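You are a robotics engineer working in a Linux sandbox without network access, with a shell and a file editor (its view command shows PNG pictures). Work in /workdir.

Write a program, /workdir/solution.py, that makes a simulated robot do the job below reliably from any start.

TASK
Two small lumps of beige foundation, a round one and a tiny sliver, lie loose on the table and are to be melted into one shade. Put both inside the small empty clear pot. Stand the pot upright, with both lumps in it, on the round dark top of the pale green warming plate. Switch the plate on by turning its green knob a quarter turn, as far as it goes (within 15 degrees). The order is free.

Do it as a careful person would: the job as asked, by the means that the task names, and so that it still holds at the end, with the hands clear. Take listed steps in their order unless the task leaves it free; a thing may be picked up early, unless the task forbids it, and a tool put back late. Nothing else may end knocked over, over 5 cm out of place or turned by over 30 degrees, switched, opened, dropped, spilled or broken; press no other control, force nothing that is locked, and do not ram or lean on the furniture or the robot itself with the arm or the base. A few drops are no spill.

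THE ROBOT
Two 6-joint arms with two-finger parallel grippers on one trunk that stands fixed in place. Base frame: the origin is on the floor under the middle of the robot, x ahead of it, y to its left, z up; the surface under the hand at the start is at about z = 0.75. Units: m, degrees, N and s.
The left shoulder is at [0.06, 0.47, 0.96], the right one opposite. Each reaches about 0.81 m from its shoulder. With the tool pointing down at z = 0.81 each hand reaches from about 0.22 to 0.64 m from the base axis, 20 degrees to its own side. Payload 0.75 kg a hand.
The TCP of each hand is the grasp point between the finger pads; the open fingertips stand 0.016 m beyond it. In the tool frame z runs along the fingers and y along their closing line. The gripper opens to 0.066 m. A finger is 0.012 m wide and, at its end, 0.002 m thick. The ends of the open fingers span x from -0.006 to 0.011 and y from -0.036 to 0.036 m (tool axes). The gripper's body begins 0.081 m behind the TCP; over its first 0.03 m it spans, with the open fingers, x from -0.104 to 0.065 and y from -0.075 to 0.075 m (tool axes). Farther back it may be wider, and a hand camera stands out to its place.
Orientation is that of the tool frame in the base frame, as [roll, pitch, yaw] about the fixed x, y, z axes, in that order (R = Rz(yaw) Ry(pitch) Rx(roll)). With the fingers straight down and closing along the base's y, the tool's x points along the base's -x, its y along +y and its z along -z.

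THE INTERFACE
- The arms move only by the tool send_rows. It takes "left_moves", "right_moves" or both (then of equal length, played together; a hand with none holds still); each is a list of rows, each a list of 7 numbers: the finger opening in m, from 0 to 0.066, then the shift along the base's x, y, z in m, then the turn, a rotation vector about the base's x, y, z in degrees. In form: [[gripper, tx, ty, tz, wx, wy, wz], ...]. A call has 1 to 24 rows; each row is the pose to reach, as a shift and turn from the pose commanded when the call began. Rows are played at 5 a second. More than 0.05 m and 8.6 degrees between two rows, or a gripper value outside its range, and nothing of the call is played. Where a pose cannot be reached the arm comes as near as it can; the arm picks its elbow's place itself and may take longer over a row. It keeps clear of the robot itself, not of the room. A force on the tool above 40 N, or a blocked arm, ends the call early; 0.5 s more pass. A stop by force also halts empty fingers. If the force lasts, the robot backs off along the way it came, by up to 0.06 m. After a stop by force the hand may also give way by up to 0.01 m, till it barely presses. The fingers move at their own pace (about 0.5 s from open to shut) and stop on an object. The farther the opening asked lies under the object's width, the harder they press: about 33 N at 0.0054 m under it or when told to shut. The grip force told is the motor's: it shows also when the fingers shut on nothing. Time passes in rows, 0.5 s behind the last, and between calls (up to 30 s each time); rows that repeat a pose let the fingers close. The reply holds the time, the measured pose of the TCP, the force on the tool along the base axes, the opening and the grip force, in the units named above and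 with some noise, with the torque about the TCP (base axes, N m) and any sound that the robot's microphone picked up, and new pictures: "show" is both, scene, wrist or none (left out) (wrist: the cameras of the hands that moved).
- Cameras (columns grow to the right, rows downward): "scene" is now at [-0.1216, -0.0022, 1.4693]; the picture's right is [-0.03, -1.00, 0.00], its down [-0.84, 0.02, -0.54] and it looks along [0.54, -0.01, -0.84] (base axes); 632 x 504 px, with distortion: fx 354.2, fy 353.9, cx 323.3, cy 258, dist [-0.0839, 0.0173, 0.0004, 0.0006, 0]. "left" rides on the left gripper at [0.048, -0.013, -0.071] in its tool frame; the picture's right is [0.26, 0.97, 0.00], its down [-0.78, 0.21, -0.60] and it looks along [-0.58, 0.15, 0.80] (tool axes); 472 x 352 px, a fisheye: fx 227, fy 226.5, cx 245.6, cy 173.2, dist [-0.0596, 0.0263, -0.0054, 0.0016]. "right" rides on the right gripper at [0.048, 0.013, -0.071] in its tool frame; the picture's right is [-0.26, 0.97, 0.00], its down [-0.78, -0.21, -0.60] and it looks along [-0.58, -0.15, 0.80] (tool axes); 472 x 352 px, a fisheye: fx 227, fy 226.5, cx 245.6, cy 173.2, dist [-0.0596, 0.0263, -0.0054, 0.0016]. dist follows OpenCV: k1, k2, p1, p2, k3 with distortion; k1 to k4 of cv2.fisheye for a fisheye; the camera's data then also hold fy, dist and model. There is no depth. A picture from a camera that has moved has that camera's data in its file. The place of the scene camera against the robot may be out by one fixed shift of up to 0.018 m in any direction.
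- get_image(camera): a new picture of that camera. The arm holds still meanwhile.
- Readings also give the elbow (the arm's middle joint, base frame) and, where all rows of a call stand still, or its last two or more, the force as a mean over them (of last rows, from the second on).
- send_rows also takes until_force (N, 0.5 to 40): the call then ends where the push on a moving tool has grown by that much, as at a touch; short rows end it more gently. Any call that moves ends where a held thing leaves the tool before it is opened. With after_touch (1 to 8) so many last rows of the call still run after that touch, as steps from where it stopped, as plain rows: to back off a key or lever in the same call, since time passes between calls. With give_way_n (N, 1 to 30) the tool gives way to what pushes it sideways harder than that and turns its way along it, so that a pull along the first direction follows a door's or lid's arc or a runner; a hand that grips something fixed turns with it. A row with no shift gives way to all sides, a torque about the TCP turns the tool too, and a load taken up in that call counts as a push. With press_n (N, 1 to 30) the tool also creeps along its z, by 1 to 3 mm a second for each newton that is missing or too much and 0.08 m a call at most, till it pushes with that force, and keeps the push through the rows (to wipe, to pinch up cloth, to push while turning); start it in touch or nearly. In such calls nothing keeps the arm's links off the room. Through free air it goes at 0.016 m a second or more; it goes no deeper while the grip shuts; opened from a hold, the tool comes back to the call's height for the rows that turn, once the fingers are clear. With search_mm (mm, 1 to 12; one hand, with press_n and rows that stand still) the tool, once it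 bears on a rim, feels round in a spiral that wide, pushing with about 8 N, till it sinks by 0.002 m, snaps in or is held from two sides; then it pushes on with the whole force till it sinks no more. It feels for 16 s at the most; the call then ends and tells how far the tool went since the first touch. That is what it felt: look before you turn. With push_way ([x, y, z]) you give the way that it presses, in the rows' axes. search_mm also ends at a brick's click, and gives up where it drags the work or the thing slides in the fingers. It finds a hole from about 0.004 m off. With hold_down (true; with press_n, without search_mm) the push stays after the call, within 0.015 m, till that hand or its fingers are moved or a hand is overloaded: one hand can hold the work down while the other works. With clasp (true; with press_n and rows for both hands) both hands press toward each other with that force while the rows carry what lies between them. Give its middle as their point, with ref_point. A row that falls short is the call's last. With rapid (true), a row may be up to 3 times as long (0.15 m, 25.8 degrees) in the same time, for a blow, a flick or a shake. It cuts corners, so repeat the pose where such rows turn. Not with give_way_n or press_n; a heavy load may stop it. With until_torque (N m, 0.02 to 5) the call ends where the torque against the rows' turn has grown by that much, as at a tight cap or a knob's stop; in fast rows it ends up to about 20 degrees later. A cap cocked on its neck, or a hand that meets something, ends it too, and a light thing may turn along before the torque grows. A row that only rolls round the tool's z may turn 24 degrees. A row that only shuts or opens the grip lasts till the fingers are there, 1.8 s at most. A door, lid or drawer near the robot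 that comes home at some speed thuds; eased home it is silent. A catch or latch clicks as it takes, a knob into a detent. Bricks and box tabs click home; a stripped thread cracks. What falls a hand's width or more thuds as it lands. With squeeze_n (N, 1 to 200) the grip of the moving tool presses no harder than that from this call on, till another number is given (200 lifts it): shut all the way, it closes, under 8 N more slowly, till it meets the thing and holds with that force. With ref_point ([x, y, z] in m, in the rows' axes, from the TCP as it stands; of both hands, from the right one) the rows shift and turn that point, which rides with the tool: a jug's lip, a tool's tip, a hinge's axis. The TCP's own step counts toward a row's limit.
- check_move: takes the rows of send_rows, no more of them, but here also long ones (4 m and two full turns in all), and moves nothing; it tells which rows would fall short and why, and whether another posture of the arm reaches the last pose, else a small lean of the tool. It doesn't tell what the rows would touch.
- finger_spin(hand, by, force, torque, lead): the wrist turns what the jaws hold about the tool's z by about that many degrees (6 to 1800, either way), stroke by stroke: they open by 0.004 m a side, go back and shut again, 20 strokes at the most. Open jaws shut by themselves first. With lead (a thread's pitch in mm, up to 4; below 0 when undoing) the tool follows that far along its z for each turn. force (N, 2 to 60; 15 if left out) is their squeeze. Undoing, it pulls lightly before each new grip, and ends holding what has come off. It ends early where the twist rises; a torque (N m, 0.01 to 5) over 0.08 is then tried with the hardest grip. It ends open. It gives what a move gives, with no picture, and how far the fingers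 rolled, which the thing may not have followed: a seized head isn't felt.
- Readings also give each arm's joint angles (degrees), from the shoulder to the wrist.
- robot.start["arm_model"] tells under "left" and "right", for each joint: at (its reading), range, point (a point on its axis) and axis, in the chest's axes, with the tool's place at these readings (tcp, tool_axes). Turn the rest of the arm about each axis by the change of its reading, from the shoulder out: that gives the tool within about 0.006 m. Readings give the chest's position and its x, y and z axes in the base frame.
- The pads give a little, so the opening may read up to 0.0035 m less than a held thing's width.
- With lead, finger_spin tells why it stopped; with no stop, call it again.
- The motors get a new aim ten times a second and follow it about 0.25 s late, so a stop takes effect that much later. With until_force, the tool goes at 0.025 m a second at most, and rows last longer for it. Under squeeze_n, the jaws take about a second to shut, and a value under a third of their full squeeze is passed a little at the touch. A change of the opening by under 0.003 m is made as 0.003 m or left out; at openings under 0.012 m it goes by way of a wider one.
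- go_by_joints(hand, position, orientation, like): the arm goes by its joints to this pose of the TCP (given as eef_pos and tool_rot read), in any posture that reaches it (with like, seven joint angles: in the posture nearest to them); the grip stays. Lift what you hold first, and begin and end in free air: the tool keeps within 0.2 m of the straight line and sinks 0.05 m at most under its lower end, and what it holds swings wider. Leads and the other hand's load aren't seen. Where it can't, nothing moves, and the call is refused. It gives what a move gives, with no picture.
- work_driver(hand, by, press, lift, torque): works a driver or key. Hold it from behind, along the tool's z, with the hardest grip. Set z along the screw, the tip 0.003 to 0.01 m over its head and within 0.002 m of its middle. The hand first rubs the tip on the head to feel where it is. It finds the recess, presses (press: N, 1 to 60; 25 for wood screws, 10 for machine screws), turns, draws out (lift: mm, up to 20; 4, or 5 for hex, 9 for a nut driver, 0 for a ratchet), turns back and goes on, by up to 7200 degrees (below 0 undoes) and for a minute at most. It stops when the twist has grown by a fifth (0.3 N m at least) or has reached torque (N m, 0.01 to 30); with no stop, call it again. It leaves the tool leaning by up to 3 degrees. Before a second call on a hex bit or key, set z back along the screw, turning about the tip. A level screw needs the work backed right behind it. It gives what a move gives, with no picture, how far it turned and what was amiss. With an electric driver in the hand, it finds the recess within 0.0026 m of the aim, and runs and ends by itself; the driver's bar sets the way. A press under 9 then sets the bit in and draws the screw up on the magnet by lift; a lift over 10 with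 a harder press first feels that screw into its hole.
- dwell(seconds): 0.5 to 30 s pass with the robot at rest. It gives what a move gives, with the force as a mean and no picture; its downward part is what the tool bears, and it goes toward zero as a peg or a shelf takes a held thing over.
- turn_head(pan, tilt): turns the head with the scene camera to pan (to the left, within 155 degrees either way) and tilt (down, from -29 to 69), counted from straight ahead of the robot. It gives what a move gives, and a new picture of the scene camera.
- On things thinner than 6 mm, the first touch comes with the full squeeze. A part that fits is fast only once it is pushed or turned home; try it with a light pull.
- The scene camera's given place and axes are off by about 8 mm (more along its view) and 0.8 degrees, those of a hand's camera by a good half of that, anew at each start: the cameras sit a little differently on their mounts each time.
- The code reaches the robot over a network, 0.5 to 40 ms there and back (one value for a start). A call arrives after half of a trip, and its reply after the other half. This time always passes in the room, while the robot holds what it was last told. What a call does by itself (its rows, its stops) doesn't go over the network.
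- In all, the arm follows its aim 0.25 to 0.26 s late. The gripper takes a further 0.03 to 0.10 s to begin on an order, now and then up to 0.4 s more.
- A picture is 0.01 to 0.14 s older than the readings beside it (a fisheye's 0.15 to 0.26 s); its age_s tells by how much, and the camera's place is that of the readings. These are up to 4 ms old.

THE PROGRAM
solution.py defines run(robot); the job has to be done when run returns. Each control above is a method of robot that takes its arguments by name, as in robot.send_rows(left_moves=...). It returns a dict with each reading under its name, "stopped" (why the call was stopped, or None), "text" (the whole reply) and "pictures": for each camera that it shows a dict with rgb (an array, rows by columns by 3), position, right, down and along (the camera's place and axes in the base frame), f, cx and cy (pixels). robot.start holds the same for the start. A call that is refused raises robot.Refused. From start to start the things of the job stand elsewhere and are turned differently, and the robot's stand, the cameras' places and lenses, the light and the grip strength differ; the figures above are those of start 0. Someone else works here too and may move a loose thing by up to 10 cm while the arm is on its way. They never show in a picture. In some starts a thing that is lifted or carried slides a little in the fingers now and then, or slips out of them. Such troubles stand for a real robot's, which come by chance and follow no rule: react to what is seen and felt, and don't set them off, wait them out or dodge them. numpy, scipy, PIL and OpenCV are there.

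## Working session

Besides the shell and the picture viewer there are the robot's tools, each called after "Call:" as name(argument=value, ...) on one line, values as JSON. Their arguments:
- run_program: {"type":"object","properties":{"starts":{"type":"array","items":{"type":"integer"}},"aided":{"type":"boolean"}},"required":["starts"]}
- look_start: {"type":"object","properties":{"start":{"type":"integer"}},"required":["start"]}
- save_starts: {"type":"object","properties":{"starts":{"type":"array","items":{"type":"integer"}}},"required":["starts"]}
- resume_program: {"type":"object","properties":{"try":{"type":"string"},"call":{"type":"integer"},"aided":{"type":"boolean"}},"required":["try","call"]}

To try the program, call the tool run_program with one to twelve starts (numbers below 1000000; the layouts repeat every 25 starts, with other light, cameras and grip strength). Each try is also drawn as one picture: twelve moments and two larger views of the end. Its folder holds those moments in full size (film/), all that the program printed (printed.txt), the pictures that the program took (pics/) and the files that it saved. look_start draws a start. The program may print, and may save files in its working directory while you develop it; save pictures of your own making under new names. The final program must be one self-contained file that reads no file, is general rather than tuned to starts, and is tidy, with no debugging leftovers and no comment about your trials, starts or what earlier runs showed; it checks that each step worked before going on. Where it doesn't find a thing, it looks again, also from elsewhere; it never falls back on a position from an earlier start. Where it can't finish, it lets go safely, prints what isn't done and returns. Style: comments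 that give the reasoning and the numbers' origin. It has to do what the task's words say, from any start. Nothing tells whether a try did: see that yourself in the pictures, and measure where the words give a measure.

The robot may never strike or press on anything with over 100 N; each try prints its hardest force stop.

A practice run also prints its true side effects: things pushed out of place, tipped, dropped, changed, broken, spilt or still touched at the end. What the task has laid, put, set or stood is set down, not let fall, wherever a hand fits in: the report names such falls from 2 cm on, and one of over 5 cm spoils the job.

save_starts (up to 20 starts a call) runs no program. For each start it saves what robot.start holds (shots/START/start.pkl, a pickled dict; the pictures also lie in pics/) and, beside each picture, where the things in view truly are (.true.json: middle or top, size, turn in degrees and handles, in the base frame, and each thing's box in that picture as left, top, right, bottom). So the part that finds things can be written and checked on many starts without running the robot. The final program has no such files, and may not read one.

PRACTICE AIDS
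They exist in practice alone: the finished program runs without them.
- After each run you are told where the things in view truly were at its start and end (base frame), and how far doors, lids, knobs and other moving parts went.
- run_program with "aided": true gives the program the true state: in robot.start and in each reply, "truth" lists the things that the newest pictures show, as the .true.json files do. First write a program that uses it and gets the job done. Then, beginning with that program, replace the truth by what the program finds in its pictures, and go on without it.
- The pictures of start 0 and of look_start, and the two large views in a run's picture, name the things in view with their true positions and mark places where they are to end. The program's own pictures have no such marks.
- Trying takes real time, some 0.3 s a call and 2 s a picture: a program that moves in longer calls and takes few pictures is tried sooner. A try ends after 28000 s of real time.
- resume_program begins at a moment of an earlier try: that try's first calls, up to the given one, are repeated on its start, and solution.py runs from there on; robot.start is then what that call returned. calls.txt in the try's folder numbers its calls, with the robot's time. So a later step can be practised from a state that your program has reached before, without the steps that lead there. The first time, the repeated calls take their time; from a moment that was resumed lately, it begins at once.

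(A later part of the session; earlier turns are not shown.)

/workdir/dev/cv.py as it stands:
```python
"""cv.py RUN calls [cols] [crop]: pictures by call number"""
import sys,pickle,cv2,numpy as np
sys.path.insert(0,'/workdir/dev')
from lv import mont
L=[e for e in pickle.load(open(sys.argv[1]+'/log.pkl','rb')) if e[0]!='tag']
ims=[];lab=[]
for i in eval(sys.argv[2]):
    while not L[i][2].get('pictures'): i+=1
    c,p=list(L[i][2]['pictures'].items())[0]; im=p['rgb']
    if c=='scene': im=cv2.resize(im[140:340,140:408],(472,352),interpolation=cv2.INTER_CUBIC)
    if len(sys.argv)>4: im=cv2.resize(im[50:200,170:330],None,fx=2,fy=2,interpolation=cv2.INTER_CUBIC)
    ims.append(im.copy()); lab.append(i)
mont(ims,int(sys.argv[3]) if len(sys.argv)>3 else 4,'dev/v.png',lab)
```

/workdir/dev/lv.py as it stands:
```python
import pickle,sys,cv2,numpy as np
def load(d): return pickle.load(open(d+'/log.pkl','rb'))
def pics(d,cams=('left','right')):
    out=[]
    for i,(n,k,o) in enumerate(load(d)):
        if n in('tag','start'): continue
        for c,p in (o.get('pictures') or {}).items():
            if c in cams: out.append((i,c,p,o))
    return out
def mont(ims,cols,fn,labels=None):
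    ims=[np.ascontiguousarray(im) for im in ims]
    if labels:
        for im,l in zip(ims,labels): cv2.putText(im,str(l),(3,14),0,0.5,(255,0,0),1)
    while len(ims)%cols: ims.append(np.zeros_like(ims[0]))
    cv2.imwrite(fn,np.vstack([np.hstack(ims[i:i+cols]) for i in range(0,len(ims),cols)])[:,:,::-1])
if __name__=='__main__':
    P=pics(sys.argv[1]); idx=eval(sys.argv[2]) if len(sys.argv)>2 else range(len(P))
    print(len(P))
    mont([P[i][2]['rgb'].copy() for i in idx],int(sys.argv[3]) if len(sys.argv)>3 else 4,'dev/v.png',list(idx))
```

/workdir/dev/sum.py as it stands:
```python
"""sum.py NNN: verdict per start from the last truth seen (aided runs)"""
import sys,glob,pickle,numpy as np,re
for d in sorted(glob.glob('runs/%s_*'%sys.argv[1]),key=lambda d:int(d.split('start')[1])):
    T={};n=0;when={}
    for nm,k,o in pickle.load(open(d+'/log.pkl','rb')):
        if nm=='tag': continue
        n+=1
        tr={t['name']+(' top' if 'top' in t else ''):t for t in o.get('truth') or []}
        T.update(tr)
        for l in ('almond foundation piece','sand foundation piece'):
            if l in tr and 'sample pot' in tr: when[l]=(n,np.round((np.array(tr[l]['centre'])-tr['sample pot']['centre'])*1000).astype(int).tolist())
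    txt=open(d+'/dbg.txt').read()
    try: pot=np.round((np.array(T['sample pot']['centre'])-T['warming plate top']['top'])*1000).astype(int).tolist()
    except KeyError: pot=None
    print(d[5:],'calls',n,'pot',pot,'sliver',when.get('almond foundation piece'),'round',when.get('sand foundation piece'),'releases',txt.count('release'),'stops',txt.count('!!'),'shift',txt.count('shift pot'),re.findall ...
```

Call:
run_program(starts=[64,70,71,72,73,74,75,76,77,78,79,80], aided=true)

```text
start 64: the program ran to its end; ended at 373 s after 243 calls; force stops 0; side effects: none; picture: runs/043_start64/film.png
truly, at the start (base frame, m): almond foundation piece middle [0.319, 0.15, 0.753]; sample pot middle [0.285, 0.199, 0.758], turned 172.0 degrees; sand foundation piece middle [0.339, 0.07, 0.756]; warming plate top [0.706, 0.251, 0.774], turned -103.0 degrees; warming plate knob middle [0.637, 0.234, 0.779], turned to 0.0 degrees (shut 0.0, open 90.0); foundation brush middle [0.485, 0.253, 0.757], turned 88.0 degrees; small lip brush middle [0.516, 0.24, 0.754], turned 93.0 degrees; green cosmetic spatula middle [0.539, -0.017, 0.756], turned 6.0 degrees; metal tamper middle [0.575, 0.17, 0.775], turned -90.0 degrees; warming plate middle [0.693, 0.254, 0.762], turned -103.0 degrees
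truly, at the end (base frame, m): sample pot middle [0.707, 0.244, 0.783], turned -154.0 degrees; sand foundation piece middle [0.705, 0.24, 0.785]; warming plate top [0.708, 0.245, 0.774], turned -105.0 degrees; warming plate knob middle [0.638, 0.23, 0.779], turned to 90.0 degrees (shut 0.0, open 90.0); foundation brush middle [0.485, 0.253, 0.757], turned 88.0 degrees; small lip brush middle [0.516, 0.24, 0.754], turned 93.0 degrees
truly, parts that move: warming plate knob turns from 0 (shut) to 90 (open) degrees: 0 at the start, 0 to 90 on the way, 90 at the end; palette lid turns from 0 (shut) to 175 (open) degrees: -0 at the start, -0 to -0 on the way, -0 at the end; sand foundation slides from 0 (shut) to 15 (open) mm: -0 at the start, -0 to -0 on the way, -0 at the end; top organiser drawer slides from 0 (shut) to 90 (open) mm: 0 at the start, 0 to 0 on the way, 0 at the end; middle organiser drawer slides from 0 (shut) to 90 (open) mm: 0 at the start, 0 to 0 on the way, 0 at the end; bottom organiser drawer slides from 0 (shut) to 90 (open) mm: 0 at the start, 0 to 0 on the way, 0 at the end

start 70: the program ran to its end; ended at 297 s after 208 calls; force stops 0; side effects: none; picture: runs/043_start70/film.png
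truly, at the start (base frame, m): almond foundation piece middle [0.269, 0.15, 0.753]; sample pot middle [0.409, 0.064, 0.758], turned 153.0 degrees; sand foundation piece middle [0.289, 0.07, 0.756]; warming plate top [0.622, 0.286, 0.774], turned -100.0 degrees; warming plate knob middle [0.554, 0.266, 0.779], turned to -0.0 degrees (shut 0.0, open 90.0); foundation brush middle [0.435, 0.253, 0.757], turned 88.0 degrees; small lip brush middle [0.466, 0.24, 0.754], turned 93.0 degrees; metal tamper middle [0.525, 0.17, 0.775], turned -90.0 degrees; warming plate middle [0.609, 0.288, 0.762], turned -100.0 degrees; green cosmetic spatula middle [0.489, -0.017, 0.756], turned 6.0 degrees
truly, at the end (base frame, m): sample pot middle [0.621, 0.283, 0.783], turned -176.0 degrees; sand foundation piece middle [0.617, 0.28, 0.784]; warming plate top [0.624, 0.284, 0.774], turned -102.0 degrees; warming plate knob middle [0.555, 0.267, 0.779], turned to 90.0 degrees (shut 0.0, open 90.0); foundation brush middle [0.435, 0.253, 0.757], turned 88.0 degrees; small lip brush middle [0.466, 0.24, 0.754], turned 93.0 degrees; black hand towel middle [0.582, -0.618, 0.757], its own corners [[0.452, -0.454, 0.755], [0.453, -0.761, 0.755], [0.461, -0.757, 0.76], [0.463, -0.453, 0.76]], 53% lying open; cocoa foundation stick middle [0.63, -0.406, 0.784], turned 90.0 degrees
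truly, parts that move: warming plate knob turns from 0 (shut) to 90 (open) degrees: -0 at the start, -0 to 90 on the way, 90 at the end; palette lid turns from 0 (shut) to 175 (open) degrees: -0 at the start, -0 to -0 on the way, -0 at the end; sand stick twist base turns from 0 (shut) to 900 (open) degrees: -0 at the start, -0 to -0 on the way, -0 at the end; top organiser drawer slides from 0 (shut) to 90 (open) mm: 0 at the start, 0 to 0 on the way, 0 at the end; sand foundation slides from 0 (shut) to 15 (open) mm: -0 at the start, -0 to -0 on the way, -0 at the end; middle organiser drawer slides from 0 (shut) to 90 (open) mm: 0 at the start, 0 to 0 on the way, 0 at the end; bottom organiser drawer slides from 0 (shut) to 90 (open) mm: 0 at the start, 0 to 0 on the way, 0 at the end

start 71: the program ran to its end; ended at 384 s after 258 calls; force stops 0; side effects: none; picture: runs/043_start71/film.png
truly, at the start (base frame, m): almond foundation piece middle [0.269, 0.1, 0.753]; sample pot middle [0.305, 0.211, 0.758], turned 86.0 degrees; sand foundation piece middle [0.289, 0.02, 0.756]; warming plate top [0.769, 0.229, 0.774], turned -169.0 degrees; warming plate knob middle [0.725, 0.285, 0.779], turned to 0.0 degrees (shut 0.0, open 90.0); green cosmetic spatula middle [0.489, -0.067, 0.756], turned 6.0 degrees; metal tamper middle [0.525, 0.12, 0.775], turned -90.0 degrees; foundation brush middle [0.435, 0.203, 0.757], turned 88.0 degrees; small lip brush middle [0.465, 0.191, 0.754], turned 93.0 degrees; palette lid middle [0.64, -0.1, 0.762], turned to -0.0 degrees (shut 0.0, open 175.0); black makeup palette middle [0.64, -0.1, 0.756], turned -89.0 degrees; white work board middle [0.57, -0.245, 0.751], turned -88.0 degrees;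 sand cream pan middle [0.662, -0.073, 0.756], turned -90.0 degrees; sand foundation stick middle [0.613, -0.227, 0.784], turned 90.0 degrees
truly, at the end (base frame, m): sample pot middle [0.768, 0.227, 0.783], turned 117.0 degrees; sand foundation piece middle [0.766, 0.227, 0.783]; warming plate top [0.768, 0.228, 0.774], turned -171.0 degrees; warming plate knob middle [0.727, 0.286, 0.779], turned to 90.0 degrees (shut 0.0, open 90.0); foundation brush middle [0.435, 0.203, 0.757], turned 88.0 degrees; small lip brush middle [0.465, 0.191, 0.754], turned 93.0 degrees; cocoa foundation stick middle [0.63, -0.456, 0.784], turned 90.0 degrees; chestnut foundation stick middle [0.627, -0.415, 0.784], turned 90.0 degrees; amber foundation stick middle [0.623, -0.379, 0.784], turned 90.0 degrees; toffee foundation stick middle [0.617, -0.344, 0.784], turned 90.0 degrees
truly, parts that move: warming plate knob turns from 0 (shut) to 90 (open) degrees: 0 at the start, 0 to 90 on the way, 90 at the end; palette lid turns from 0 (shut) to 175 (open) degrees: -0 at the start, -0 to -0 on the way, -0 at the end; chestnut foundation slides from 0 (shut) to 15 (open) mm: -0 at the start, -0 to -0 on the way, -0 at the end; amber foundation slides from 0 (shut) to 15 (open) mm: -0 at the start, -0 to -0 on the way, -0 at the end; sand foundation slides from 0 (shut) to 15 (open) mm: -0 at the start, -0 to -0 on the way, -0 at the end; sand stick twist base turns from 0 (shut) to 900 (open) degrees: -0 at the start, -0 to -0 on the way, -0 at the end; top organiser drawer slides from 0 (shut) to 90 (open) mm: 0 at the start, 0 to 0 on the way, 0 at the end; middle organiser drawer slides from 0 (shut) to 90 (open) mm: 0 at the start, 0 to 0 on the way, 0 at the end

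start 72: the program ran to its end; ended at 406 s after 262 calls; force stops 0; side effects: none; picture: runs/043_start72/film.png
truly, at the start (base frame, m): almond foundation piece middle [0.269, 0.05, 0.753]; sample pot middle [0.323, 0.193, 0.758], turned 158.0 degrees; sand foundation piece middle [0.289, -0.03, 0.756]; warming plate top [0.769, 0.179, 0.774], turned -160.0 degrees; warming plate knob middle [0.717, 0.228, 0.779], turned to 0.0 degrees (shut 0.0, open 90.0); green cosmetic spatula middle [0.489, -0.117, 0.756], turned 6.0 degrees; metal tamper middle [0.525, 0.07, 0.775], turned -90.0 degrees; foundation brush middle [0.435, 0.153, 0.757], turned 88.0 degrees; small lip brush middle [0.465, 0.141, 0.754], turned 93.0 degrees; brush cup middle [0.75, 0.33, 0.795], turned -90.0 degrees
truly, at the end (base frame, m): sample pot middle [0.749, 0.184, 0.783], turned 169.0 degrees; sand foundation piece middle [0.747, 0.18, 0.783]; warming plate top [0.748, 0.181, 0.774], turned -158.0 degrees; warming plate knob middle [0.695, 0.228, 0.779], turned to 89.6 degrees (shut 0.0, open 90.0); amber foundation stick middle [0.623, -0.429, 0.784], turned 90.0 degrees; toffee foundation stick middle [0.617, -0.394, 0.784], turned 90.0 degrees; chestnut foundation stick middle [0.627, -0.465, 0.784], turned 90.0 degrees; cocoa foundation stick middle [0.63, -0.506, 0.784], turned 90.0 degrees; honey foundation stick middle [0.62, -0.359, 0.784], turned 90.0 degrees
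truly, parts that move: warming plate knob turns from 0 (shut) to 90 (open) degrees: 0 at the start, 0 to 90 on the way, 89.6 at the end; palette lid turns from 0 (shut) to 175 (open) degrees: -0 at the start, -0 to -0 on the way, -0 at the end; sand foundation slides from 0 (shut) to 15 (open) mm: -0 at the start, -0 to -0 on the way, -0 at the end; honey foundation slides from 0 (shut) to 15 (open) mm: -0 at the start, -0 to -0 on the way, -0 at the end; top organiser drawer slides from 0 (shut) to 90 (open) mm: 0 at the start, 0 to 0 on the way, 0 at the end; middle organiser drawer slides from 0 (shut) to 90 (open) mm: 0 at the start, 0 to 0 on the way, 0 at the end; bottom organiser drawer slides from 0 (shut) to 90 (open) mm: 0 at the start, 0 to 0 on the way, 0 at the end; amber foundation slides from 0 (shut) to 15 (open) mm: -0 at the start, -0 to -0 on the way, -0 at the end
Setback: did not come up with the fingers: sliver

start 73: the program ran to its end; ended at 662 s after 445 calls; force stops 0; side effects: none; picture: runs/043_start73/film.png
truly, at the start (base frame, m): almond foundation piece middle [0.319, 0.15, 0.753]; sample pot middle [0.337, 0.122, 0.758], turned 38.0 degrees; sand foundation piece middle [0.339, 0.07, 0.756]; warming plate top [0.818, 0.279, 0.774], turned -113.0 degrees; warming plate knob middle [0.747, 0.274, 0.779], turned to 0.0 degrees (shut 0.0, open 90.0); green cosmetic spatula middle [0.539, -0.017, 0.756], turned 6.0 degrees; foundation brush middle [0.485, 0.253, 0.757], turned 88.0 degrees; small lip brush middle [0.516, 0.24, 0.754], turned 93.0 degrees; metal tamper middle [0.575, 0.17, 0.775], turned -90.0 degrees; white work board middle [0.62, -0.195, 0.751], turned -88.0 degrees; sand foundation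 stick middle [0.663, -0.178, 0.784], turned 90.0 degrees; palette lid middle [0.69, -0.05, 0.762], turned to -0.0 degrees (shut 0.0, open 175.0); almond foundation stick middle [0.666, -0.22, 0.784], turned 90.0 degrees; black makeup palette middle [0.69, -0.05, 0.756], turned -89.0 degrees; sand cream pan middle [0.712, -0.023, 0.756], turned -90.0 degrees; honey foundation stick middle [0.67, -0.26, 0.784], turned 90.0 degrees
truly, at the end (base frame, m): sample pot middle [0.782, 0.286, 0.783], turned 75.0 degrees; sand foundation piece middle [0.782, 0.282, 0.785]; warming plate top [0.796, 0.283, 0.774], turned -125.0 degrees; warming plate knob middle [0.725, 0.293, 0.779], turned to 90.0 degrees (shut 0.0, open 90.0); foundation brush middle [0.485, 0.253, 0.757], turned 88.0 degrees; small lip brush middle [0.516, 0.24, 0.754], turned 93.0 degrees
truly, parts that move: warming plate knob turns from 0 (shut) to 90 (open) degrees: 0 at the start, 0 to 90 on the way, 90 at the end; palette lid turns from 0 (shut) to 175 (open) degrees: -0 at the start, -0 to -0 on the way, -0 at the end; sand stick twist base turns from 0 (shut) to 900 (open) degrees: -0 at the start, -0 to -0 on the way, -0 at the end; sand foundation slides from 0 (shut) to 15 (open) mm: -0 at the start, -0 to -0 on the way, -0 at the end; top organiser drawer slides from 0 (shut) to 90 (open) mm: 0 at the start, 0 to 0 on the way, 0 at the end; middle organiser drawer slides from 0 (shut) to 90 (open) mm: 0 at the start, 0 to 0 on the way, 0 at the end; bottom organiser drawer slides from 0 (shut) to 90 (open) mm: 0 at the start, 0 to 0 on the way, 0 at the end
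Setback: a lump is not to be seen in the pot

start 74: the program ran to its end; ended at 334 s after 216 calls; force stops 0; side effects: none; picture: runs/043_start74/film.png
truly, at the start (base frame, m): almond foundation piece middle [0.269, 0.15, 0.753]; sample pot middle [0.444, 0.078, 0.758], turned 174.0 degrees; sand foundation piece middle [0.289, 0.07, 0.756]; warming plate top [0.769, 0.279, 0.774], turned -166.0 degrees; warming plate knob middle [0.722, 0.333, 0.779], turned to 0.0 degrees (shut 0.0, open 90.0); foundation brush middle [0.435, 0.253, 0.757], turned 88.0 degrees; small lip brush middle [0.466, 0.24, 0.754], turned 93.0 degrees; metal tamper middle [0.525, 0.17, 0.775], turned -90.0 degrees; green cosmetic spatula middle [0.489, -0.017, 0.756], turned 6.0 degrees; sand foundation middle [0.613, -0.178, 0.797], slid to -0.0 (shut 0.0, open 0.015); white work board middle [0.57, -0.195, 0.751], turned -88.0 degrees
truly, at the end (base frame, m): sample pot middle [0.759, 0.287, 0.783], turned -156.0 degrees; sand foundation piece middle [0.763, 0.286, 0.785]; warming plate top [0.761, 0.283, 0.774], turned -172.0 degrees; warming plate knob middle [0.721, 0.342, 0.779], turned to 90.0 degrees (shut 0.0, open 90.0); foundation brush middle [0.435, 0.253, 0.757], turned 88.0 degrees; small lip brush middle [0.466, 0.24, 0.754], turned 93.0 degrees; black hand towel middle [0.582, -0.618, 0.757], its own corners [[0.452, -0.454, 0.755], [0.453, -0.761, 0.755], [0.461, -0.757, 0.76], [0.463, -0.453, 0.76]], 53% lying open; cocoa foundation stick middle [0.63, -0.406, 0.784], turned 90.0 degrees
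truly, parts that move: warming plate knob turns from 0 (shut) to 90 (open) degrees: 0 at the start, 0 to 90 on the way, 90 at the end; sand foundation slides from 0 (shut) to 15 (open) mm: -0 at the start, -0 to -0 on the way, -0 at the end; chestnut foundation slides from 0 (shut) to 15 (open) mm: -0 at the start, -0 to -0 on the way, -0 at the end; palette lid turns from 0 (shut) to 175 (open) degrees: -0 at the start, -0 to -0 on the way, -0 at the end; sand stick twist base turns from 0 (shut) to 900 (open) degrees: -0 at the start, -0 to -0 on the way, -0 at the end; top organiser drawer slides from 0 (shut) to 90 (open) mm: 0 at the start, 0 to 0 on the way, 0 at the end; middle organiser drawer slides from 0 (shut) to 90 (open) mm: 0 at the start, 0 to 0 on the way, 0 at the end; bottom organiser drawer slides from 0 (shut) to 90 (open) mm: 0 at the start, 0 to 0 on the way, 0 at the end

start 75: the program ran to its end; ended at 406 s after 256 calls; force stops 0; side effects: none; picture: runs/043_start75/film.png
truly, at the start (base frame, m): almond foundation piece middle [0.269, 0.1, 0.753]; sample pot middle [0.365, 0.198, 0.758], turned -40.0 degrees; sand foundation piece middle [0.289, 0.02, 0.756]; warming plate top [0.769, 0.229, 0.774], turned -108.0 degrees; warming plate knob middle [0.698, 0.218, 0.779], turned to 0.0 degrees (shut 0.0, open 90.0); foundation brush middle [0.435, 0.203, 0.757], turned 88.0 degrees; small lip brush middle [0.466, 0.19, 0.754], turned 93.0 degrees; metal tamper middle [0.525, 0.12, 0.775], turned -90.0 degrees; green cosmetic spatula middle [0.489, -0.067, 0.756], turned 6.0 degrees
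truly, at the end (base frame, m): sample pot middle [0.756, 0.224, 0.783], turned -18.0 degrees; sand foundation piece middle [0.755, 0.228, 0.785]; warming plate top [0.767, 0.221, 0.774], turned -110.0 degrees; warming plate knob middle [0.696, 0.213, 0.779], turned to 90.0 degrees (shut 0.0, open 90.0); foundation brush middle [0.435, 0.203, 0.757], turned 88.0 degrees; cocoa foundation stick middle [0.63, -0.456, 0.784], turned 90.0 degrees; chestnut foundation stick middle [0.626, -0.415, 0.784], turned 90.0 degrees; small lip brush middle [0.466, 0.19, 0.754], turned 93.0 degrees; amber foundation stick middle [0.623, -0.379, 0.784], turned 90.0 degrees
truly, parts that move: warming plate knob turns from 0 (shut) to 90 (open) degrees: 0 at the start, 0 to 90 on the way, 90 at the end; cocoa foundation slides from 0 (shut) to 15 (open) mm: -0 at the start, -0 to -0 on the way, -0 at the end; chestnut foundation slides from 0 (shut) to 15 (open) mm: -0 at the start, -0 to -0 on the way, -0 at the end; amber foundation slides from 0 (shut) to 15 (open) mm: -0 at the start, -0 to -0 on the way, -0 at the end; palette lid turns from 0 (shut) to 175 (open) degrees: -0 at the start, -0 to -0 on the way, -0 at the end; sand stick twist base turns from 0 (shut) to 900 (open) degrees: -0 at the start, -0 to -0 on the way, -0 at the end; top organiser drawer slides from 0 (shut) to 90 (open) mm: 0 at the start, 0 to 0 on the way, 0 at the end; middle organiser drawer slides from 0 (shut) to 90 (open) mm: 0 at the start, 0 to 0 on the way, 0 at the end

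start 76: the program ran to its end; ended at 386 s after 262 calls; force stops 0; side effects: none; picture: runs/043_start76/film.png
truly, at the start (base frame, m): almond foundation piece middle [0.269, 0.1, 0.753]; sample pot middle [0.255, 0.152, 0.758], turned -94.0 degrees; sand foundation piece middle [0.289, 0.02, 0.756]; warming plate top [0.657, 0.249, 0.774], turned -58.0 degrees; warming plate knob middle [0.619, 0.188, 0.779], turned to 0.0 degrees (shut 0.0, open 90.0); green cosmetic spatula middle [0.489, -0.067, 0.756], turned 6.0 degrees; foundation brush middle [0.435, 0.203, 0.757], turned 88.0 degrees; small lip brush middle [0.466, 0.19, 0.754], turned 93.0 degrees; metal tamper middle [0.525, 0.12, 0.775], turned -90.0 degrees; warming plate middle [0.646, 0.242, 0.762], turned -58.0 degrees; palette lid middle [0.64, -0.1, 0.762], turned to -0.0 degrees (shut 0.0, open 175.0); black makeup palette middle [0.64, -0.1, 0.756], turned -89.0 degrees; sand cream pan middle [0.662, -0.073, 0.756], turned -90.0 degrees; white work board middle [0.57, -0.245, 0.751], turned -88.0 degrees; sand foundation stick middle [0.613, -0.228, 0.784], turned 90.0 degrees; brush cup middle [0.75, 0.38, 0.795], turned -90.0 degrees
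truly, at the end (base frame, m): sample pot middle [0.658, 0.242, 0.783], turned -54.0 degrees; sand foundation piece middle [0.661, 0.245, 0.783]; warming plate top [0.658, 0.244, 0.774], turned -59.0 degrees; warming plate knob middle [0.62, 0.184, 0.779], turned to 90.0 degrees (shut 0.0, open 90.0); foundation brush middle [0.435, 0.203, 0.757], turned 88.0 degrees; small lip brush middle [0.466, 0.19, 0.754], turned 93.0 degrees; toffee foundation middle [0.617, -0.344, 0.797], slid to -0.0 (shut 0.0, open 0.015); cocoa foundation stick middle [0.63, -0.456, 0.784], turned 90.0 degrees; chestnut foundation stick middle [0.626, -0.415, 0.784], turned 90.0 degrees; amber foundation stick middle [0.623, -0.379, 0.784], turned 90.0 degrees
truly, parts that move: warming plate knob turns from 0 (shut) to 90 (open) degrees: 0 at the start, 0 to 90 on the way, 90 at the end; palette lid turns from 0 (shut) to 175 (open) degrees: -0 at the start, -0 to -0 on the way, -0 at the end; almond foundation slides from 0 (shut) to 15 (open) mm: -0 at the start, -0 to -0 on the way, -0 at the end; amber foundation slides from 0 (shut) to 15 (open) mm: -0 at the start, -0 to -0 on the way, -0 at the end; toffee foundation slides from 0 (shut) to 15 (open) mm: -0 at the start, -0 to -0 on the way, -0 at the end; sand foundation slides from 0 (shut) to 15 (open) mm: -0 at the start, -0 to -0 on the way, -0 at the end; top organiser drawer slides from 0 (shut) to 90 (open) mm: 0 at the start, 0 to 0 on the way, 0 at the end; middle organiser drawer slides from 0 (shut) to 90 (open) mm: 0 at the start, 0 to 0 on the way, 0 at the end

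start 77: the program ran to its end; ended at 432 s after 274 calls; force stops 0; side effects: none; picture: runs/043_start77/film.png
truly, at the start (base frame, m): almond foundation piece middle [0.269, 0.05, 0.753]; sample pot middle [0.318, 0.127, 0.758], turned 134.0 degrees; sand foundation piece middle [0.289, -0.03, 0.756]; warming plate top [0.769, 0.179, 0.774], turned -170.0 degrees; warming plate knob middle [0.726, 0.236, 0.779], turned to 0.0 degrees (shut 0.0, open 90.0); green cosmetic spatula middle [0.489, -0.117, 0.756], turned 6.0 degrees; metal tamper middle [0.525, 0.07, 0.775], turned -90.0 degrees; foundation brush middle [0.435, 0.153, 0.757], turned 88.0 degrees; small lip brush middle [0.465, 0.141, 0.754], turned 93.0 degrees; palette lid middle [0.64, -0.15, 0.762], turned to -0.0 degrees (shut 0.0, open 175.0); black makeup palette middle [0.64, -0.15, 0.756], turned -89.0 degrees; sand cream pan middle [0.662, -0.123, 0.756], turned -90.0 degrees; cocoa cream pan middle [0.691, -0.121, 0.756], turned -90.0 degrees; sand foundation stick middle [0.613, -0.277, 0.784], turned 90.0 degrees; white work board middle [0.57, -0.295, 0.751], turned -88.0 degrees; amber cream pan middle [0.692, -0.15, 0.756], turned -90.0 degrees
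truly, at the end (base frame, m): sample pot middle [0.753, 0.191, 0.783], turned 126.0 degrees; sand foundation piece middle [0.749, 0.191, 0.784]; warming plate top [0.753, 0.192, 0.774], turned -174.0 degrees; warming plate knob middle [0.715, 0.252, 0.779], turned to 90.0 degrees (shut 0.0, open 90.0); amber foundation stick middle [0.623, -0.429, 0.784], turned 90.0 degrees; chestnut foundation stick middle [0.627, -0.465, 0.784], turned 90.0 degrees; toffee foundation stick middle [0.617, -0.394, 0.784], turned 90.0 degrees; cocoa foundation stick middle [0.63, -0.506, 0.784], turned 90.0 degrees; honey foundation stick middle [0.62, -0.359, 0.784], turned 90.0 degrees
truly, parts that move: warming plate knob turns from 0 (shut) to 90 (open) degrees: 0 at the start, 0 to 90 on the way, 90 at the end; palette lid turns from 0 (shut) to 175 (open) degrees: -0 at the start, -0 to -0 on the way, -0 at the end; sand foundation slides from 0 (shut) to 15 (open) mm: -0 at the start, -0 to -0 on the way, -0 at the end; top organiser drawer slides from 0 (shut) to 90 (open) mm: 0 at the start, 0 to 0 on the way, 0 at the end; middle organiser drawer slides from 0 (shut) to 90 (open) mm: 0 at the start, 0 to 0 on the way, 0 at the end; bottom organiser drawer slides from 0 (shut) to 90 (open) mm: 0 at the start, 0 to 0 on the way, 0 at the end
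Setback: did not come up with the fingers: pot

start 78: the program ran to its end; ended at 430 s after 288 calls; force stops 0; side effects: none; picture: runs/043_start78/film.png
truly, at the start (base frame, m): almond foundation piece middle [0.319, 0.1, 0.753]; sample pot middle [0.263, 0.076, 0.758], turned -145.0 degrees; sand foundation piece middle [0.339, 0.02, 0.756]; warming plate top [0.819, 0.229, 0.774], turned -179.0 degrees; warming plate knob middle [0.785, 0.292, 0.779], turned to 0.0 degrees (shut 0.0, open 90.0); foundation brush middle [0.485, 0.203, 0.757], turned 88.0 degrees; green cosmetic spatula middle [0.539, -0.067, 0.756], turned 6.0 degrees; small lip brush middle [0.515, 0.191, 0.754], turned 93.0 degrees; metal tamper middle [0.575, 0.12, 0.775], turned -90.0 degrees; sand foundation middle [0.663, -0.227, 0.797], slid to -0.0 (shut 0.0, open 0.015); white work board middle [0.62, -0.245, 0.751], turned -88.0 degrees; palette lid middle [0.69, -0.1, 0.762], turned to -0.0 degrees (shut 0.0, open 175.0); sand foundation stick middle [0.663, -0.227, 0.784], turned 90.0 degrees; black makeup palette middle [0.69, -0.1, 0.756], turned -89.0 degrees; almond foundation middle [0.666, -0.27, 0.797], slid to -0.0 (shut 0.0, open 0.015); sand cream pan middle [0.712, -0.073, 0.756], turned -90.0 degrees
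truly, at the end (base frame, m): sample pot middle [0.771, 0.253, 0.783], turned -104.0 degrees; sand foundation piece middle [0.773, 0.257, 0.785]; warming plate top [0.787, 0.244, 0.774], turned -175.0 degrees; warming plate knob middle [0.75, 0.305, 0.779], turned to 90.0 degrees (shut 0.0, open 90.0); foundation brush middle [0.485, 0.203, 0.757], turned 88.0 degrees
truly, parts that move: warming plate knob turns from 0 (shut) to 90 (open) degrees: 0 at the start, 0 to 90 on the way, 90 at the end; sand foundation slides from 0 (shut) to 15 (open) mm: -0 at the start, -0 to -0 on the way, -0 at the end; palette lid turns from 0 (shut) to 175 (open) degrees: -0 at the start, -0 to -0 on the way, -0 at the end; almond foundation slides from 0 (shut) to 15 (open) mm: -0 at the start, -0 to -0 on the way, -0 at the end; sand stick twist base turns from 0 (shut) to 900 (open) degrees: -0 at the start, -0 to -0 on the way, -0 at the end; top organiser drawer slides from 0 (shut) to 90 (open) mm: 0 at the start, 0 to 0 on the way, 0 at the end; middle organiser drawer slides from 0 (shut) to 90 (open) mm: 0 at the start, 0 to 0 on the way, 0 at the end; bottom organiser drawer slides from 0 (shut) to 90 (open) mm: 0 at the start, 0 to 0 on the way, 0 at the end

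start 79: the program ran to its end; ended at 307 s after 201 calls; force stops 0; side effects: none; picture: runs/043_start79/film.png
truly, at the start (base frame, m): almond foundation piece middle [0.297, -0.084, 0.753]; sample pot middle [0.432, -0.062, 0.758], turned 28.0 degrees; sand foundation piece middle [0.254, -0.154, 0.756]; warming plate top [0.662, -0.199, 0.774], turned -108.0 degrees; warming plate knob middle [0.591, -0.21, 0.779], turned to 0.0 degrees (shut 0.0, open 90.0); metal tamper middle [0.491, -0.251, 0.775], turned -135.0 degrees; green cosmetic spatula middle [0.334, -0.358, 0.756], turned -39.0 degrees; small lip brush middle [0.499, -0.159, 0.754], turned 48.0 degrees; foundation brush middle [0.486, -0.129, 0.757], turned 43.0 degrees; palette lid middle [0.417, -0.488, 0.762], turned to -0.0 degrees (shut 0.0, open 175.0); black makeup palette middle [0.417, -0.488, 0.756], turned -134.0 degrees; sand cream pan middle [0.452, -0.484, 0.756], turned -135.0 degrees; cocoa cream pan middle [0.473, -0.503, 0.756], turned -135.0 degrees; warming plate middle [0.649, -0.195, 0.762], turned -108.0 degrees; amber cream pan middle [0.454, -0.525, 0.756], turned -135.0 degrees; sand foundation middle [0.308, -0.559, 0.797], slid to -0.0 (shut 0.0, open 0.015)
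truly, at the end (base frame, m): sample pot middle [0.658, -0.203, 0.783], turned 5.0 degrees; sand foundation piece middle [0.658, -0.206, 0.785]; warming plate top [0.663, -0.197, 0.774], turned -112.0 degrees; warming plate knob middle [0.591, -0.203, 0.779], turned to 90.0 degrees (shut 0.0, open 90.0); sand foundation middle [0.308, -0.559, 0.797], slid to -0.0 (shut 0.0, open 0.015); almond foundation middle [0.28, -0.591, 0.797], slid to -0.0 (shut 0.0, open 0.015); sand foundation stick middle [0.308, -0.559, 0.784], turned 45.0 degrees; honey foundation middle [0.255, -0.622, 0.797], slid to -0.0 (shut 0.0, open 0.015); almond foundation stick middle [0.28, -0.591, 0.784], turned 45.0 degrees; sand stick cap middle [0.35, -0.6, 0.781], turned 45.0 degrees; white work board middle [0.265, -0.541, 0.751], turned -133.0 degrees; honey foundation stick middle [0.255, -0.622, 0.784], turned 45.0 degrees; toffee foundation middle [0.229, -0.644, 0.797], slid to -0.0 (shut 0.0, open 0.015); almond stick cap middle [0.321, -0.632, 0.781], turned 45.0 degrees; palette lid middle [0.417, -0.488, 0.762], turned to -0.0 degrees (shut 0.0, open 175.0); green cosmetic spatula middle [0.334, -0.358, 0.756], turned -39.0 degrees
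truly, parts that move: warming plate knob turns from 0 (shut) to 90 (open) degrees: 0 at the start, 0 to 90 on the way, 90 at the end; palette lid turns from 0 (shut) to 175 (open) degrees: -0 at the start, -0 to -0 on the way, -0 at the end; sand foundation slides from 0 (shut) to 15 (open) mm: -0 at the start, -0 to -0 on the way, -0 at the end; almond foundation slides from 0 (shut) to 15 (open) mm: -0 at the start, -0 to -0 on the way, -0 at the end; honey foundation slides from 0 (shut) to 15 (open) mm: -0 at the start, -0 to -0 on the way, -0 at the end; sand stick twist base turns from 0 (shut) to 900 (open) degrees: -0 at the start, -0 to -0 on the way, -0 at the end; toffee foundation slides from 0 (shut) to 15 (open) mm: -0 at the start, -0 to -0 on the way, -0 at the end; top organiser drawer slides from 0 (shut) to 90 (open) mm: 0 at the start, 0 to 0 on the way, 0 at the end

start 80: the program ran to its end; ended at 450 s after 294 calls; force stops 0; side effects: none; picture: runs/043_start80/film.png
truly, at the start (base frame, m): almond foundation piece middle [0.269, 0.1, 0.753]; sample pot middle [0.286, -0.013, 0.758], turned -78.0 degrees; sand foundation piece middle [0.289, 0.02, 0.756]; warming plate top [0.768, 0.229, 0.774], turned -87.0 degrees; warming plate knob middle [0.706, 0.194, 0.779], turned to 0.0 degrees (shut 0.0, open 90.0); green cosmetic spatula middle [0.489, -0.067, 0.756], turned 6.0 degrees; foundation brush middle [0.435, 0.203, 0.757], turned 88.0 degrees; small lip brush middle [0.466, 0.19, 0.754], turned 93.0 degrees; metal tamper middle [0.525, 0.12, 0.775], turned -90.0 degrees; white work board middle [0.57, -0.245, 0.751], turned -88.0 degrees; sand foundation stick middle [0.613, -0.228, 0.784], turned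 90.0 degrees; palette lid middle [0.64, -0.1, 0.762], turned to -0.0 degrees (shut 0.0, open 175.0); black makeup palette middle [0.64, -0.1, 0.756], turned -89.0 degrees; almond foundation stick middle [0.616, -0.27, 0.784], turned 90.0 degrees; sand cream pan middle [0.662, -0.073, 0.756], turned -90.0 degrees; honey foundation middle [0.62, -0.31, 0.797], slid to -0.0 (shut 0.0, open 0.015)
truly, at the end (base frame, m): sample pot middle [0.753, 0.227, 0.783], turned -33.0 degrees; sand foundation piece middle [0.756, 0.225, 0.785]; warming plate top [0.761, 0.225, 0.774], turned -90.0 degrees; warming plate knob middle [0.697, 0.192, 0.779], turned to 90.0 degrees (shut 0.0, open 90.0); foundation brush middle [0.435, 0.203, 0.757], turned 88.0 degrees; cocoa foundation stick middle [0.63, -0.456, 0.784], turned 90.0 degrees; chestnut foundation stick middle [0.626, -0.415, 0.784], turned 90.0 degrees; amber foundation stick middle [0.623, -0.379, 0.784], turned 90.0 degrees; small lip brush middle [0.466, 0.19, 0.754], turned 93.0 degrees
truly, parts that move: warming plate knob turns from 0 (shut) to 90 (open) degrees: 0 at the start, 0 to 90 on the way, 90 at the end; palette lid turns from 0 (shut) to 175 (open) degrees: -0 at the start, -0 to -0 on the way, -0 at the end; honey foundation slides from 0 (shut) to 15 (open) mm: -0 at the start, -0 to -0 on the way, -0 at the end; cocoa foundation slides from 0 (shut) to 15 (open) mm: -0 at the start, -0 to -0 on the way, -0 at the end; chestnut foundation slides from 0 (shut) to 15 (open) mm: -0 at the start, -0 to -0 on the way, -0 at the end; amber foundation slides from 0 (shut) to 15 (open) mm: -0 at the start, -0 to -0 on the way, -0 at the end; sand foundation slides from 0 (shut) to 15 (open) mm: -0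 at the start, -0 to -0 on the way, -0 at the end; sand stick twist base turns from 0 (shut) to 900 (open) degrees: -0 at the start, -0 to -0 on the way, -0 at the end
```

```bash
cd /workdir; python dev/sum.py 043; grep -B7 -A4 SETBACK runs/043_start72/dbg.txt | cut -c1-170; echo; grep -B6 -A8 SETBACK runs/043_start77/dbg.txt | cut -c1-170; echo; grep -v -e turned -e work_knob runs/043_start73/dbg.txt | cut -c1-150 | sed -n 12,80p
```

```text
043_start64 calls 244 pot [-1, -1, 9] sliver (201, [4, -1, -4]) round (244, [-2, -4, 2]) releases 6 stops 0 shift 0 []
043_start70 calls 209 pot [-3, -1, 9] sliver (206, [3, 8, -4]) round (209, [-4, -3, 1]) releases 2 stops 0 shift 0 []
043_start71 calls 259 pot [0, -1, 9] sliver (259, [7, 6, -3]) round (259, [-2, 0, 0]) releases 2 stops 0 shift 1 []
043_start72 calls 263 pot [1, 3, 9] sliver (242, [3, 8, 2]) round (263, [-2, -4, 0]) releases 2 stops 0 shift 0 [('[102]', "Setback('did not come up with the fingers: sliver') ")]
043_start73 calls 446 pot [-14, 3, 9] sliver (446, [-6, 6, -3]) round (446, [0, -4, 2]) releases 10 stops 0 shift 1 [('[173]', "Setback('a lump is not to be seen in the pot') ")]
043_start74 calls 217 pot [-2, 4, 9] sliver (165, [8, 4, -3]) round (217, [4, -1, 2]) releases 2 stops 0 shift 0 []
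043_start75 calls 257 pot [-11, 3, 9] sliver (216, [5, -3, -4]) round (257, [-1, 4, 2]) releases 6 stops 0 shift 0 []
043_start76 calls 263 pot [0, -2, 9] sliver (263, [2, -9, 1]) round (263, [3, 3, 0]) releases 3 stops 0 shift 1 []
043_start77 calls 275 pot [0, -1, 9] sliver (275, [9, 4, 2]) round (275, [-4, 0, 1]) releases 2 stops 0 shift 0 [('[208]', "Setback('did not come up with the fingers: pot') ")]
043_start78 calls 289 pot [-16, 9, 9] sliver (289, [-2, -6, -3]) round (289, [2, 4, 2]) releases 3 stops 0 shift 1 []
043_start79 calls 202 pot [-5, -6, 9] sliver (158, [-7, 0, -4]) round (202, [0, -3, 2]) releases 2 stops 0 shift 0 []
043_start80 calls 295 pot [-8, 2, 9] sliver (295, [-4, 6, -4]) round (295, [3, -2, 2]) releases 4 stops 0 shift 1 []
[80] spot pot [324.9 196.2 750. ] true [323. 193. 758.] 
[80] in pot set() [0. 0. 0.] true [ -54. -143.    3.] [ -34. -223.    6.]
[82] spot sliver [273.2  52.1 753. ] true [269.  50. 753.] -179
[83] pick ('sliver', -20, 90.0)
[87] spot sliver [273.2  52.8 753. ] true [269.  50. 753.] -178
[96] touch 751.0
[102] in fingers sliver 0.0 gap 7.0 true z 753.0
[102] SETBACK Setback('did not come up with the fingers: sliver') 
[108] survey [('sliver', [282.0, 56.0]), ('pot', [326.0, 200.0]), ('sliver', [294.0, -26.0]), ('sliver', [281.0, 52.0]), ('sliver', [293.0, -32.0]), ('pot', [324.0, 194.0
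[110] spot pot [323.7 196.6 750. ] true [323. 193. 758.] 
[117] in pot set() [0. 0. 0.] true [ -86. -231.    3.] [ -75. -313.    6.]
[119] spot sliver [280.3  54.9 753. ] true [278.  52. 753.] -142

[180] in fingers round 0.0 gap 55.4 true z 761.0
[183] spot pot [321.7 133.1 750. ] true [318. 127. 758.] 
[190] in pot {'sliver', 'round'} [-0.6  2.5 10.3] true [ 8.  5. 10.] [-3.  2. 11.]
[191] pick ('pot', 0, np.float64(38.0))
[195] spot pot [313.8 142.5 750. ] true [318. 127. 758.] 
[204] touch 753.3
[208] SETBACK Setback('did not come up with the fingers: pot') 
[212] survey [('round', [342.0, 116.0])] [755.7 204.3 769.2] [717.2 265.1 767.2]
[214] spot pot [336.6 114.  750. ] true [332. 109. 758.] 
[216] spot pot [335.8 115.8 750. ] true [332. 109. 758.] 
[223] in pot {'sliver', 'round'} [-0.5  0.7 10.5] true [10. -2. 10.] [-3.  1. 10.]
[224] pick ('pot', 0, np.float64(38.0))
[228] spot pot [335.5 117.5 750. ] true [332. 109. 758.] 
[243] touch 753.1
[246] picked pot 29.6

[108] touch 750.4
[115] picked pot 29.9
[116] set down at [380. 140. 750.]
[127] touch 751.2
[131] spot sliver [318.7 158.  753. ] true [319. 150. 753.] 177
[132] pick ('sliver', -40, 90.0)
[136] spot sliver [318.2 157.2 753. ] true [319. 150. 753.] 180
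[146] touch 750.2
[151] in fingers sliver 0.0 gap 7.1 true z 752.0
[151] picked sliver 7.1
[153] spot pot [378.8 143.6 750. ] true [381. 135. 758.] 
[157] spot pot [377.7 143.9 750. ] true [381. 135. 758.] 
[158] release
[161] in fingers sliver 0.0 gap 12.2 true z 752.0
[163] in fingers sliver 0.0 gap 54.7 true z 752.0
[166] spot pot [378.7 144.2 750. ] true [381. 135. 758.] 
[173] in pot set() [0. 0. 0.] true [-87.  15.   2.] [-42. -65.   6.]
[173] SETBACK Setback('a lump is not to be seen in the pot') 
[177] survey [('sliver', [294.0, 157.0]), ('round', [339.0, 77.0]), ('pot', [380.0, 142.0])] [790.  298.6 774.5] [718.6 307.8 772.5]
[179] spot pot [378.8 144.1 750. ] true [381. 135. 758.] 
[186] in pot set() [0. 0. 0.] true [-87.  15.   2.] [-42. -65.   6.]
[188] spot sliver None true [294. 150. 752.] 180
[190] spot sliver [292.3 157.  753. ] true [294. 150. 752.] -153
[191] pick ('sliver', -10, 90.0)
[195] spot sliver [291.7 157.2 753. ] true [294. 150. 752.] -145
[208] touch 749.8
[213] in fingers sliver 26.0 gap 5.4 true z 797.0
[213] picked sliver 5.4
[215] spot pot [378.5 143.6 750. ] true [381. 135. 758.] 
[221] spot pot [377.4 143.7 750. ] true [381. 135. 758.] 
[222] release
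[225] in fingers sliver 37.0 gap 12.4 true z 799.0
[239] release
[242] in fingers sliver 31.25 gap 12.1 true z 798.0
[250] release
[253] in fingers sliver 27.5 gap 12.2 true z 798.0
[260] release
[263] in fingers sliver 29.5 gap 12.8 true z 799.0
[275] release
[278] in fingers sliver 25.75 gap 12.1 true z 798.0
[293] release
[296] in fingers sliver 26.5 gap 12.2 true z 799.0
[308] release
[311] in fingers sliver 5.5 gap 12.1 true z 799.0
[313] in fingers sliver 38.75 gap 55.1 true z 799.0
[315] in fingers sliver 29.0 gap 55.1 true z 794.0
[330] release
[333] in fingers sliver 0.0 gap 12.1 true z 756.0
[335] in fingers sliver 0.0 gap 54.9 true z 756.0
[338] spot pot [377.7 144.5 750. ] true [380. 136. 758.] 
[345] in pot {'sliver'} [-1.6  7.3  5.3] true [-2.  9.  6.] [-41. -66.   6.]
[347] spot round [338.9  77.9 756. ] true [339.  70. 756.] 
[348] pick ('round', 0, 90.0)
[352] spot round [338.2  77.6 756. ] true [339.  70. 756.] 
[362] touch 750.1
[367] in fingers round 104.75 gap 14.5 true z 799.0
[367] picked round 14.5
[369] spot pot [377.5 144.7 750. ] true [380. 136. 758.] 
[369] in fingers round 99.5 gap 14.5 true z 802.0
[373] spot pot None true [380. 136. 758.] 
[376] spot pot [377.6 144.2 750. ] true [380. 136. 758.] 
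[376] in fingers round 101.75 gap 14.5 true z 800.0
[383] spot pot [376.2 145.  750. ] true [380. 136. 758.] 
[384] release
[387] in fingers round 0.0 gap 20.4 true z 760.0
[389] in fingers round 0.0 gap 55.4 true z 760.0
[392] spot pot [378.2 144.3 750. ] true [380. 136. 758.] 
[399] in pot {'sliver', 'round'} [-1.1 -1.4  8.3] true [-2.  8.  6.] [-2. -4. 10.]
[400] pick ('pot', 0, np.float64(38.0))
```

```bash
cd /workdir; cat dev/calls.py; python dev/calls.py runs/043_start77 203 210; python dev/calls.py runs/043_start73 146 152;  python dev/calls.py runs/043_start72 96 103; python dev/cv.py runs/043_start73 "[136,147,151,190]" 4 1; cp dev/v.png dev/m0.png; python dev/cv.py runs/043_start72 "[87,97,102,119]" 4 1; cp dev/v.png dev/m1.png; python dev/cv.py runs/043_start77 "[195,214,228,247]" 4 1; python -c "
import cv2,numpy as np
cv2.imwrite('dev/v.png',np.vstack([cv2.imread('dev/'+n) for n in('m0.png','m1.png','v.png')]))"
```

```text
import sys,pickle,numpy as np
L=[e for e in pickle.load(open(sys.argv[1]+'/log.pkl','rb')) if e[0]!='tag']
for i in range(int(sys.argv[2]),int(sys.argv[3])+1):
    n,k,o=L[i]
    if n!='send_rows': print(i,n); continue
    h='left' if 'left_moves' in k else 'right'; r=np.array(k[h+'_moves'])
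    print(i,len(r),np.round(r[-1,1:4]*1000,1).tolist(),np.round(np.array(o[h+'_eef_pos'])*1000,1).tolist(),o[h+'_contact_force'],np.array(o[h+'_joint angles'])[[0,1,3,4,5,6]].tolist(),o[h+'_finger_gap'],o[h+'_grasp_force'],o['stopped'] or '')
203 1 [-0.4, 0.5, -1.5] [315.4, 150.9, 769.5] [-6.0, 4.9, 12.1] [52.0, 30.1, 140.2, 2.0, -41.8, -0.8] 0.0493 0.0 
204 1 [2.5, -3.6, 7.6] [315.2, 150.9, 769.4] [-4.2, 6.7, 0.9] [52.1, 30.1, 140.2, 2.4, -41.8, -1.2] 0.0493 0.1 
205 6 [1.7, -1.6, 1.3] [317.9, 147.1, 773.3] [0.8, -3.8, -1.1] [52.3, 30.2, 139.9, 2.8, -42.8, -0.4] 0.0493 0.1 
206 4 [-0.3, 0.3, -0.5] [316.7, 148.7, 770.5] [-1.1, -0.7, 1.3] [52.1, 30.3, 139.9, 2.2, -42.2, -0.3] 0.0493 0.1 
207 3 [0.0, 0.0, 0.0] [316.9, 148.8, 770.5] [-0.3, -1.4, 3.2] [52.2, 30.3, 139.9, 2.6, -42.2, -0.2] 0.0 18.1 
208 8 [-0.7, -0.2, 29.1] [317.2, 149.1, 798.4] [2.2, 0.6, -4.3] [52.0, 23.7, 141.1, 2.3, -36.7, -0.2] 0.0 18.2 
209 3 [0.0, 0.0, 0.0] [317.0, 149.3, 798.1] [0.6, -1.0, -1.3] [52.0, 23.7, 141.1, 2.5, -36.6, -0.1] 0.04 0.0 
210 9 [-3.0, -0.9, 92.9] [314.3, 146.5, 890.3] [0.1, -0.6, -4.0] [52.3, 3.5, 140.5, 3.6, -16.1, -1.1] 0.04 0.1 
146 1 [3.7, -4.3, 11.4] [316.5, 143.4, 767.0] [-1.3, 1.3, 1.2] [50.8, 31.3, 105.6, 3.2, 42.2, -39.6] 0.0275 0.0 
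147 get_image
148 6 [0.9, -1.6, 0.8] [318.2, 141.4, 767.9] [6.0, -7.0, -1.9] [50.9, 31.0, 106.0, 3.0, 41.0, -39.8] 0.0281 0.0 
149 3 [0.0, 0.0, 0.0] [317.8, 141.4, 767.8] [4.2, -4.5, -0.9] [50.9, 30.9, 106.0, 3.1, 40.9, -39.8] 0.0071 0.1 
150 10 [-1.3, 0.0, 45.8] [316.6, 140.2, 813.1] [1.4, -0.7, -0.1] [51.0, 25.1, 105.2, 3.1, 47.5, -39.5] 0.0071 0.1 
151 get_image
152 12 [76.0, -27.8, 2.7] [392.4, 113.8, 815.4] [-11.7, 10.2, -1.1] [45.8, 35.7, 85.2, 3.5, 57.3, -0.1] 0.0071 0.1 
96 1 [2.3, -4.7, 13.1] [268.2, 46.5, 767.5] [-3.5, 8.0, 0.0] [63.1, 39.7, 88.5, 2.0, 52.1, -19.4] 0.028 0.1 
97 get_image
98 6 [0.5, -0.7, 0.7] [269.8, 45.4, 767.7] [1.2, -2.8, -1.3] [63.0, 39.5, 88.8, 2.3, 51.3, -19.4] 0.028 0.1 
99 4 [-0.3, 0.0, 0.0] [268.6, 45.3, 767.9] [-0.4, 0.8, -1.3] [63.1, 39.5, 88.8, 2.3, 51.4, -19.3] 0.028 0.1 
100 3 [0.0, 0.0, 0.0] [268.8, 45.5, 767.9] [2.2, -3.2, -0.4] [63.1, 39.5, 88.8, 2.2, 51.4, -19.3] 0.007 0.1 
101 10 [-0.8, 0.6, 45.6] [268.3, 46.3, 813.2] [1.9, -4.0, 1.5] [63.1, 34.4, 87.9, 2.1, 57.7, -19.3] 0.007 0.1 
102 get_image
103 3 [0.0, 0.0, 0.0] [268.0, 46.1, 813.2] [0.3, -1.1, -0.3] [63.1, 34.4, 88.0, 2.2, 57.6, -19.4] 0.04 0.1 
```

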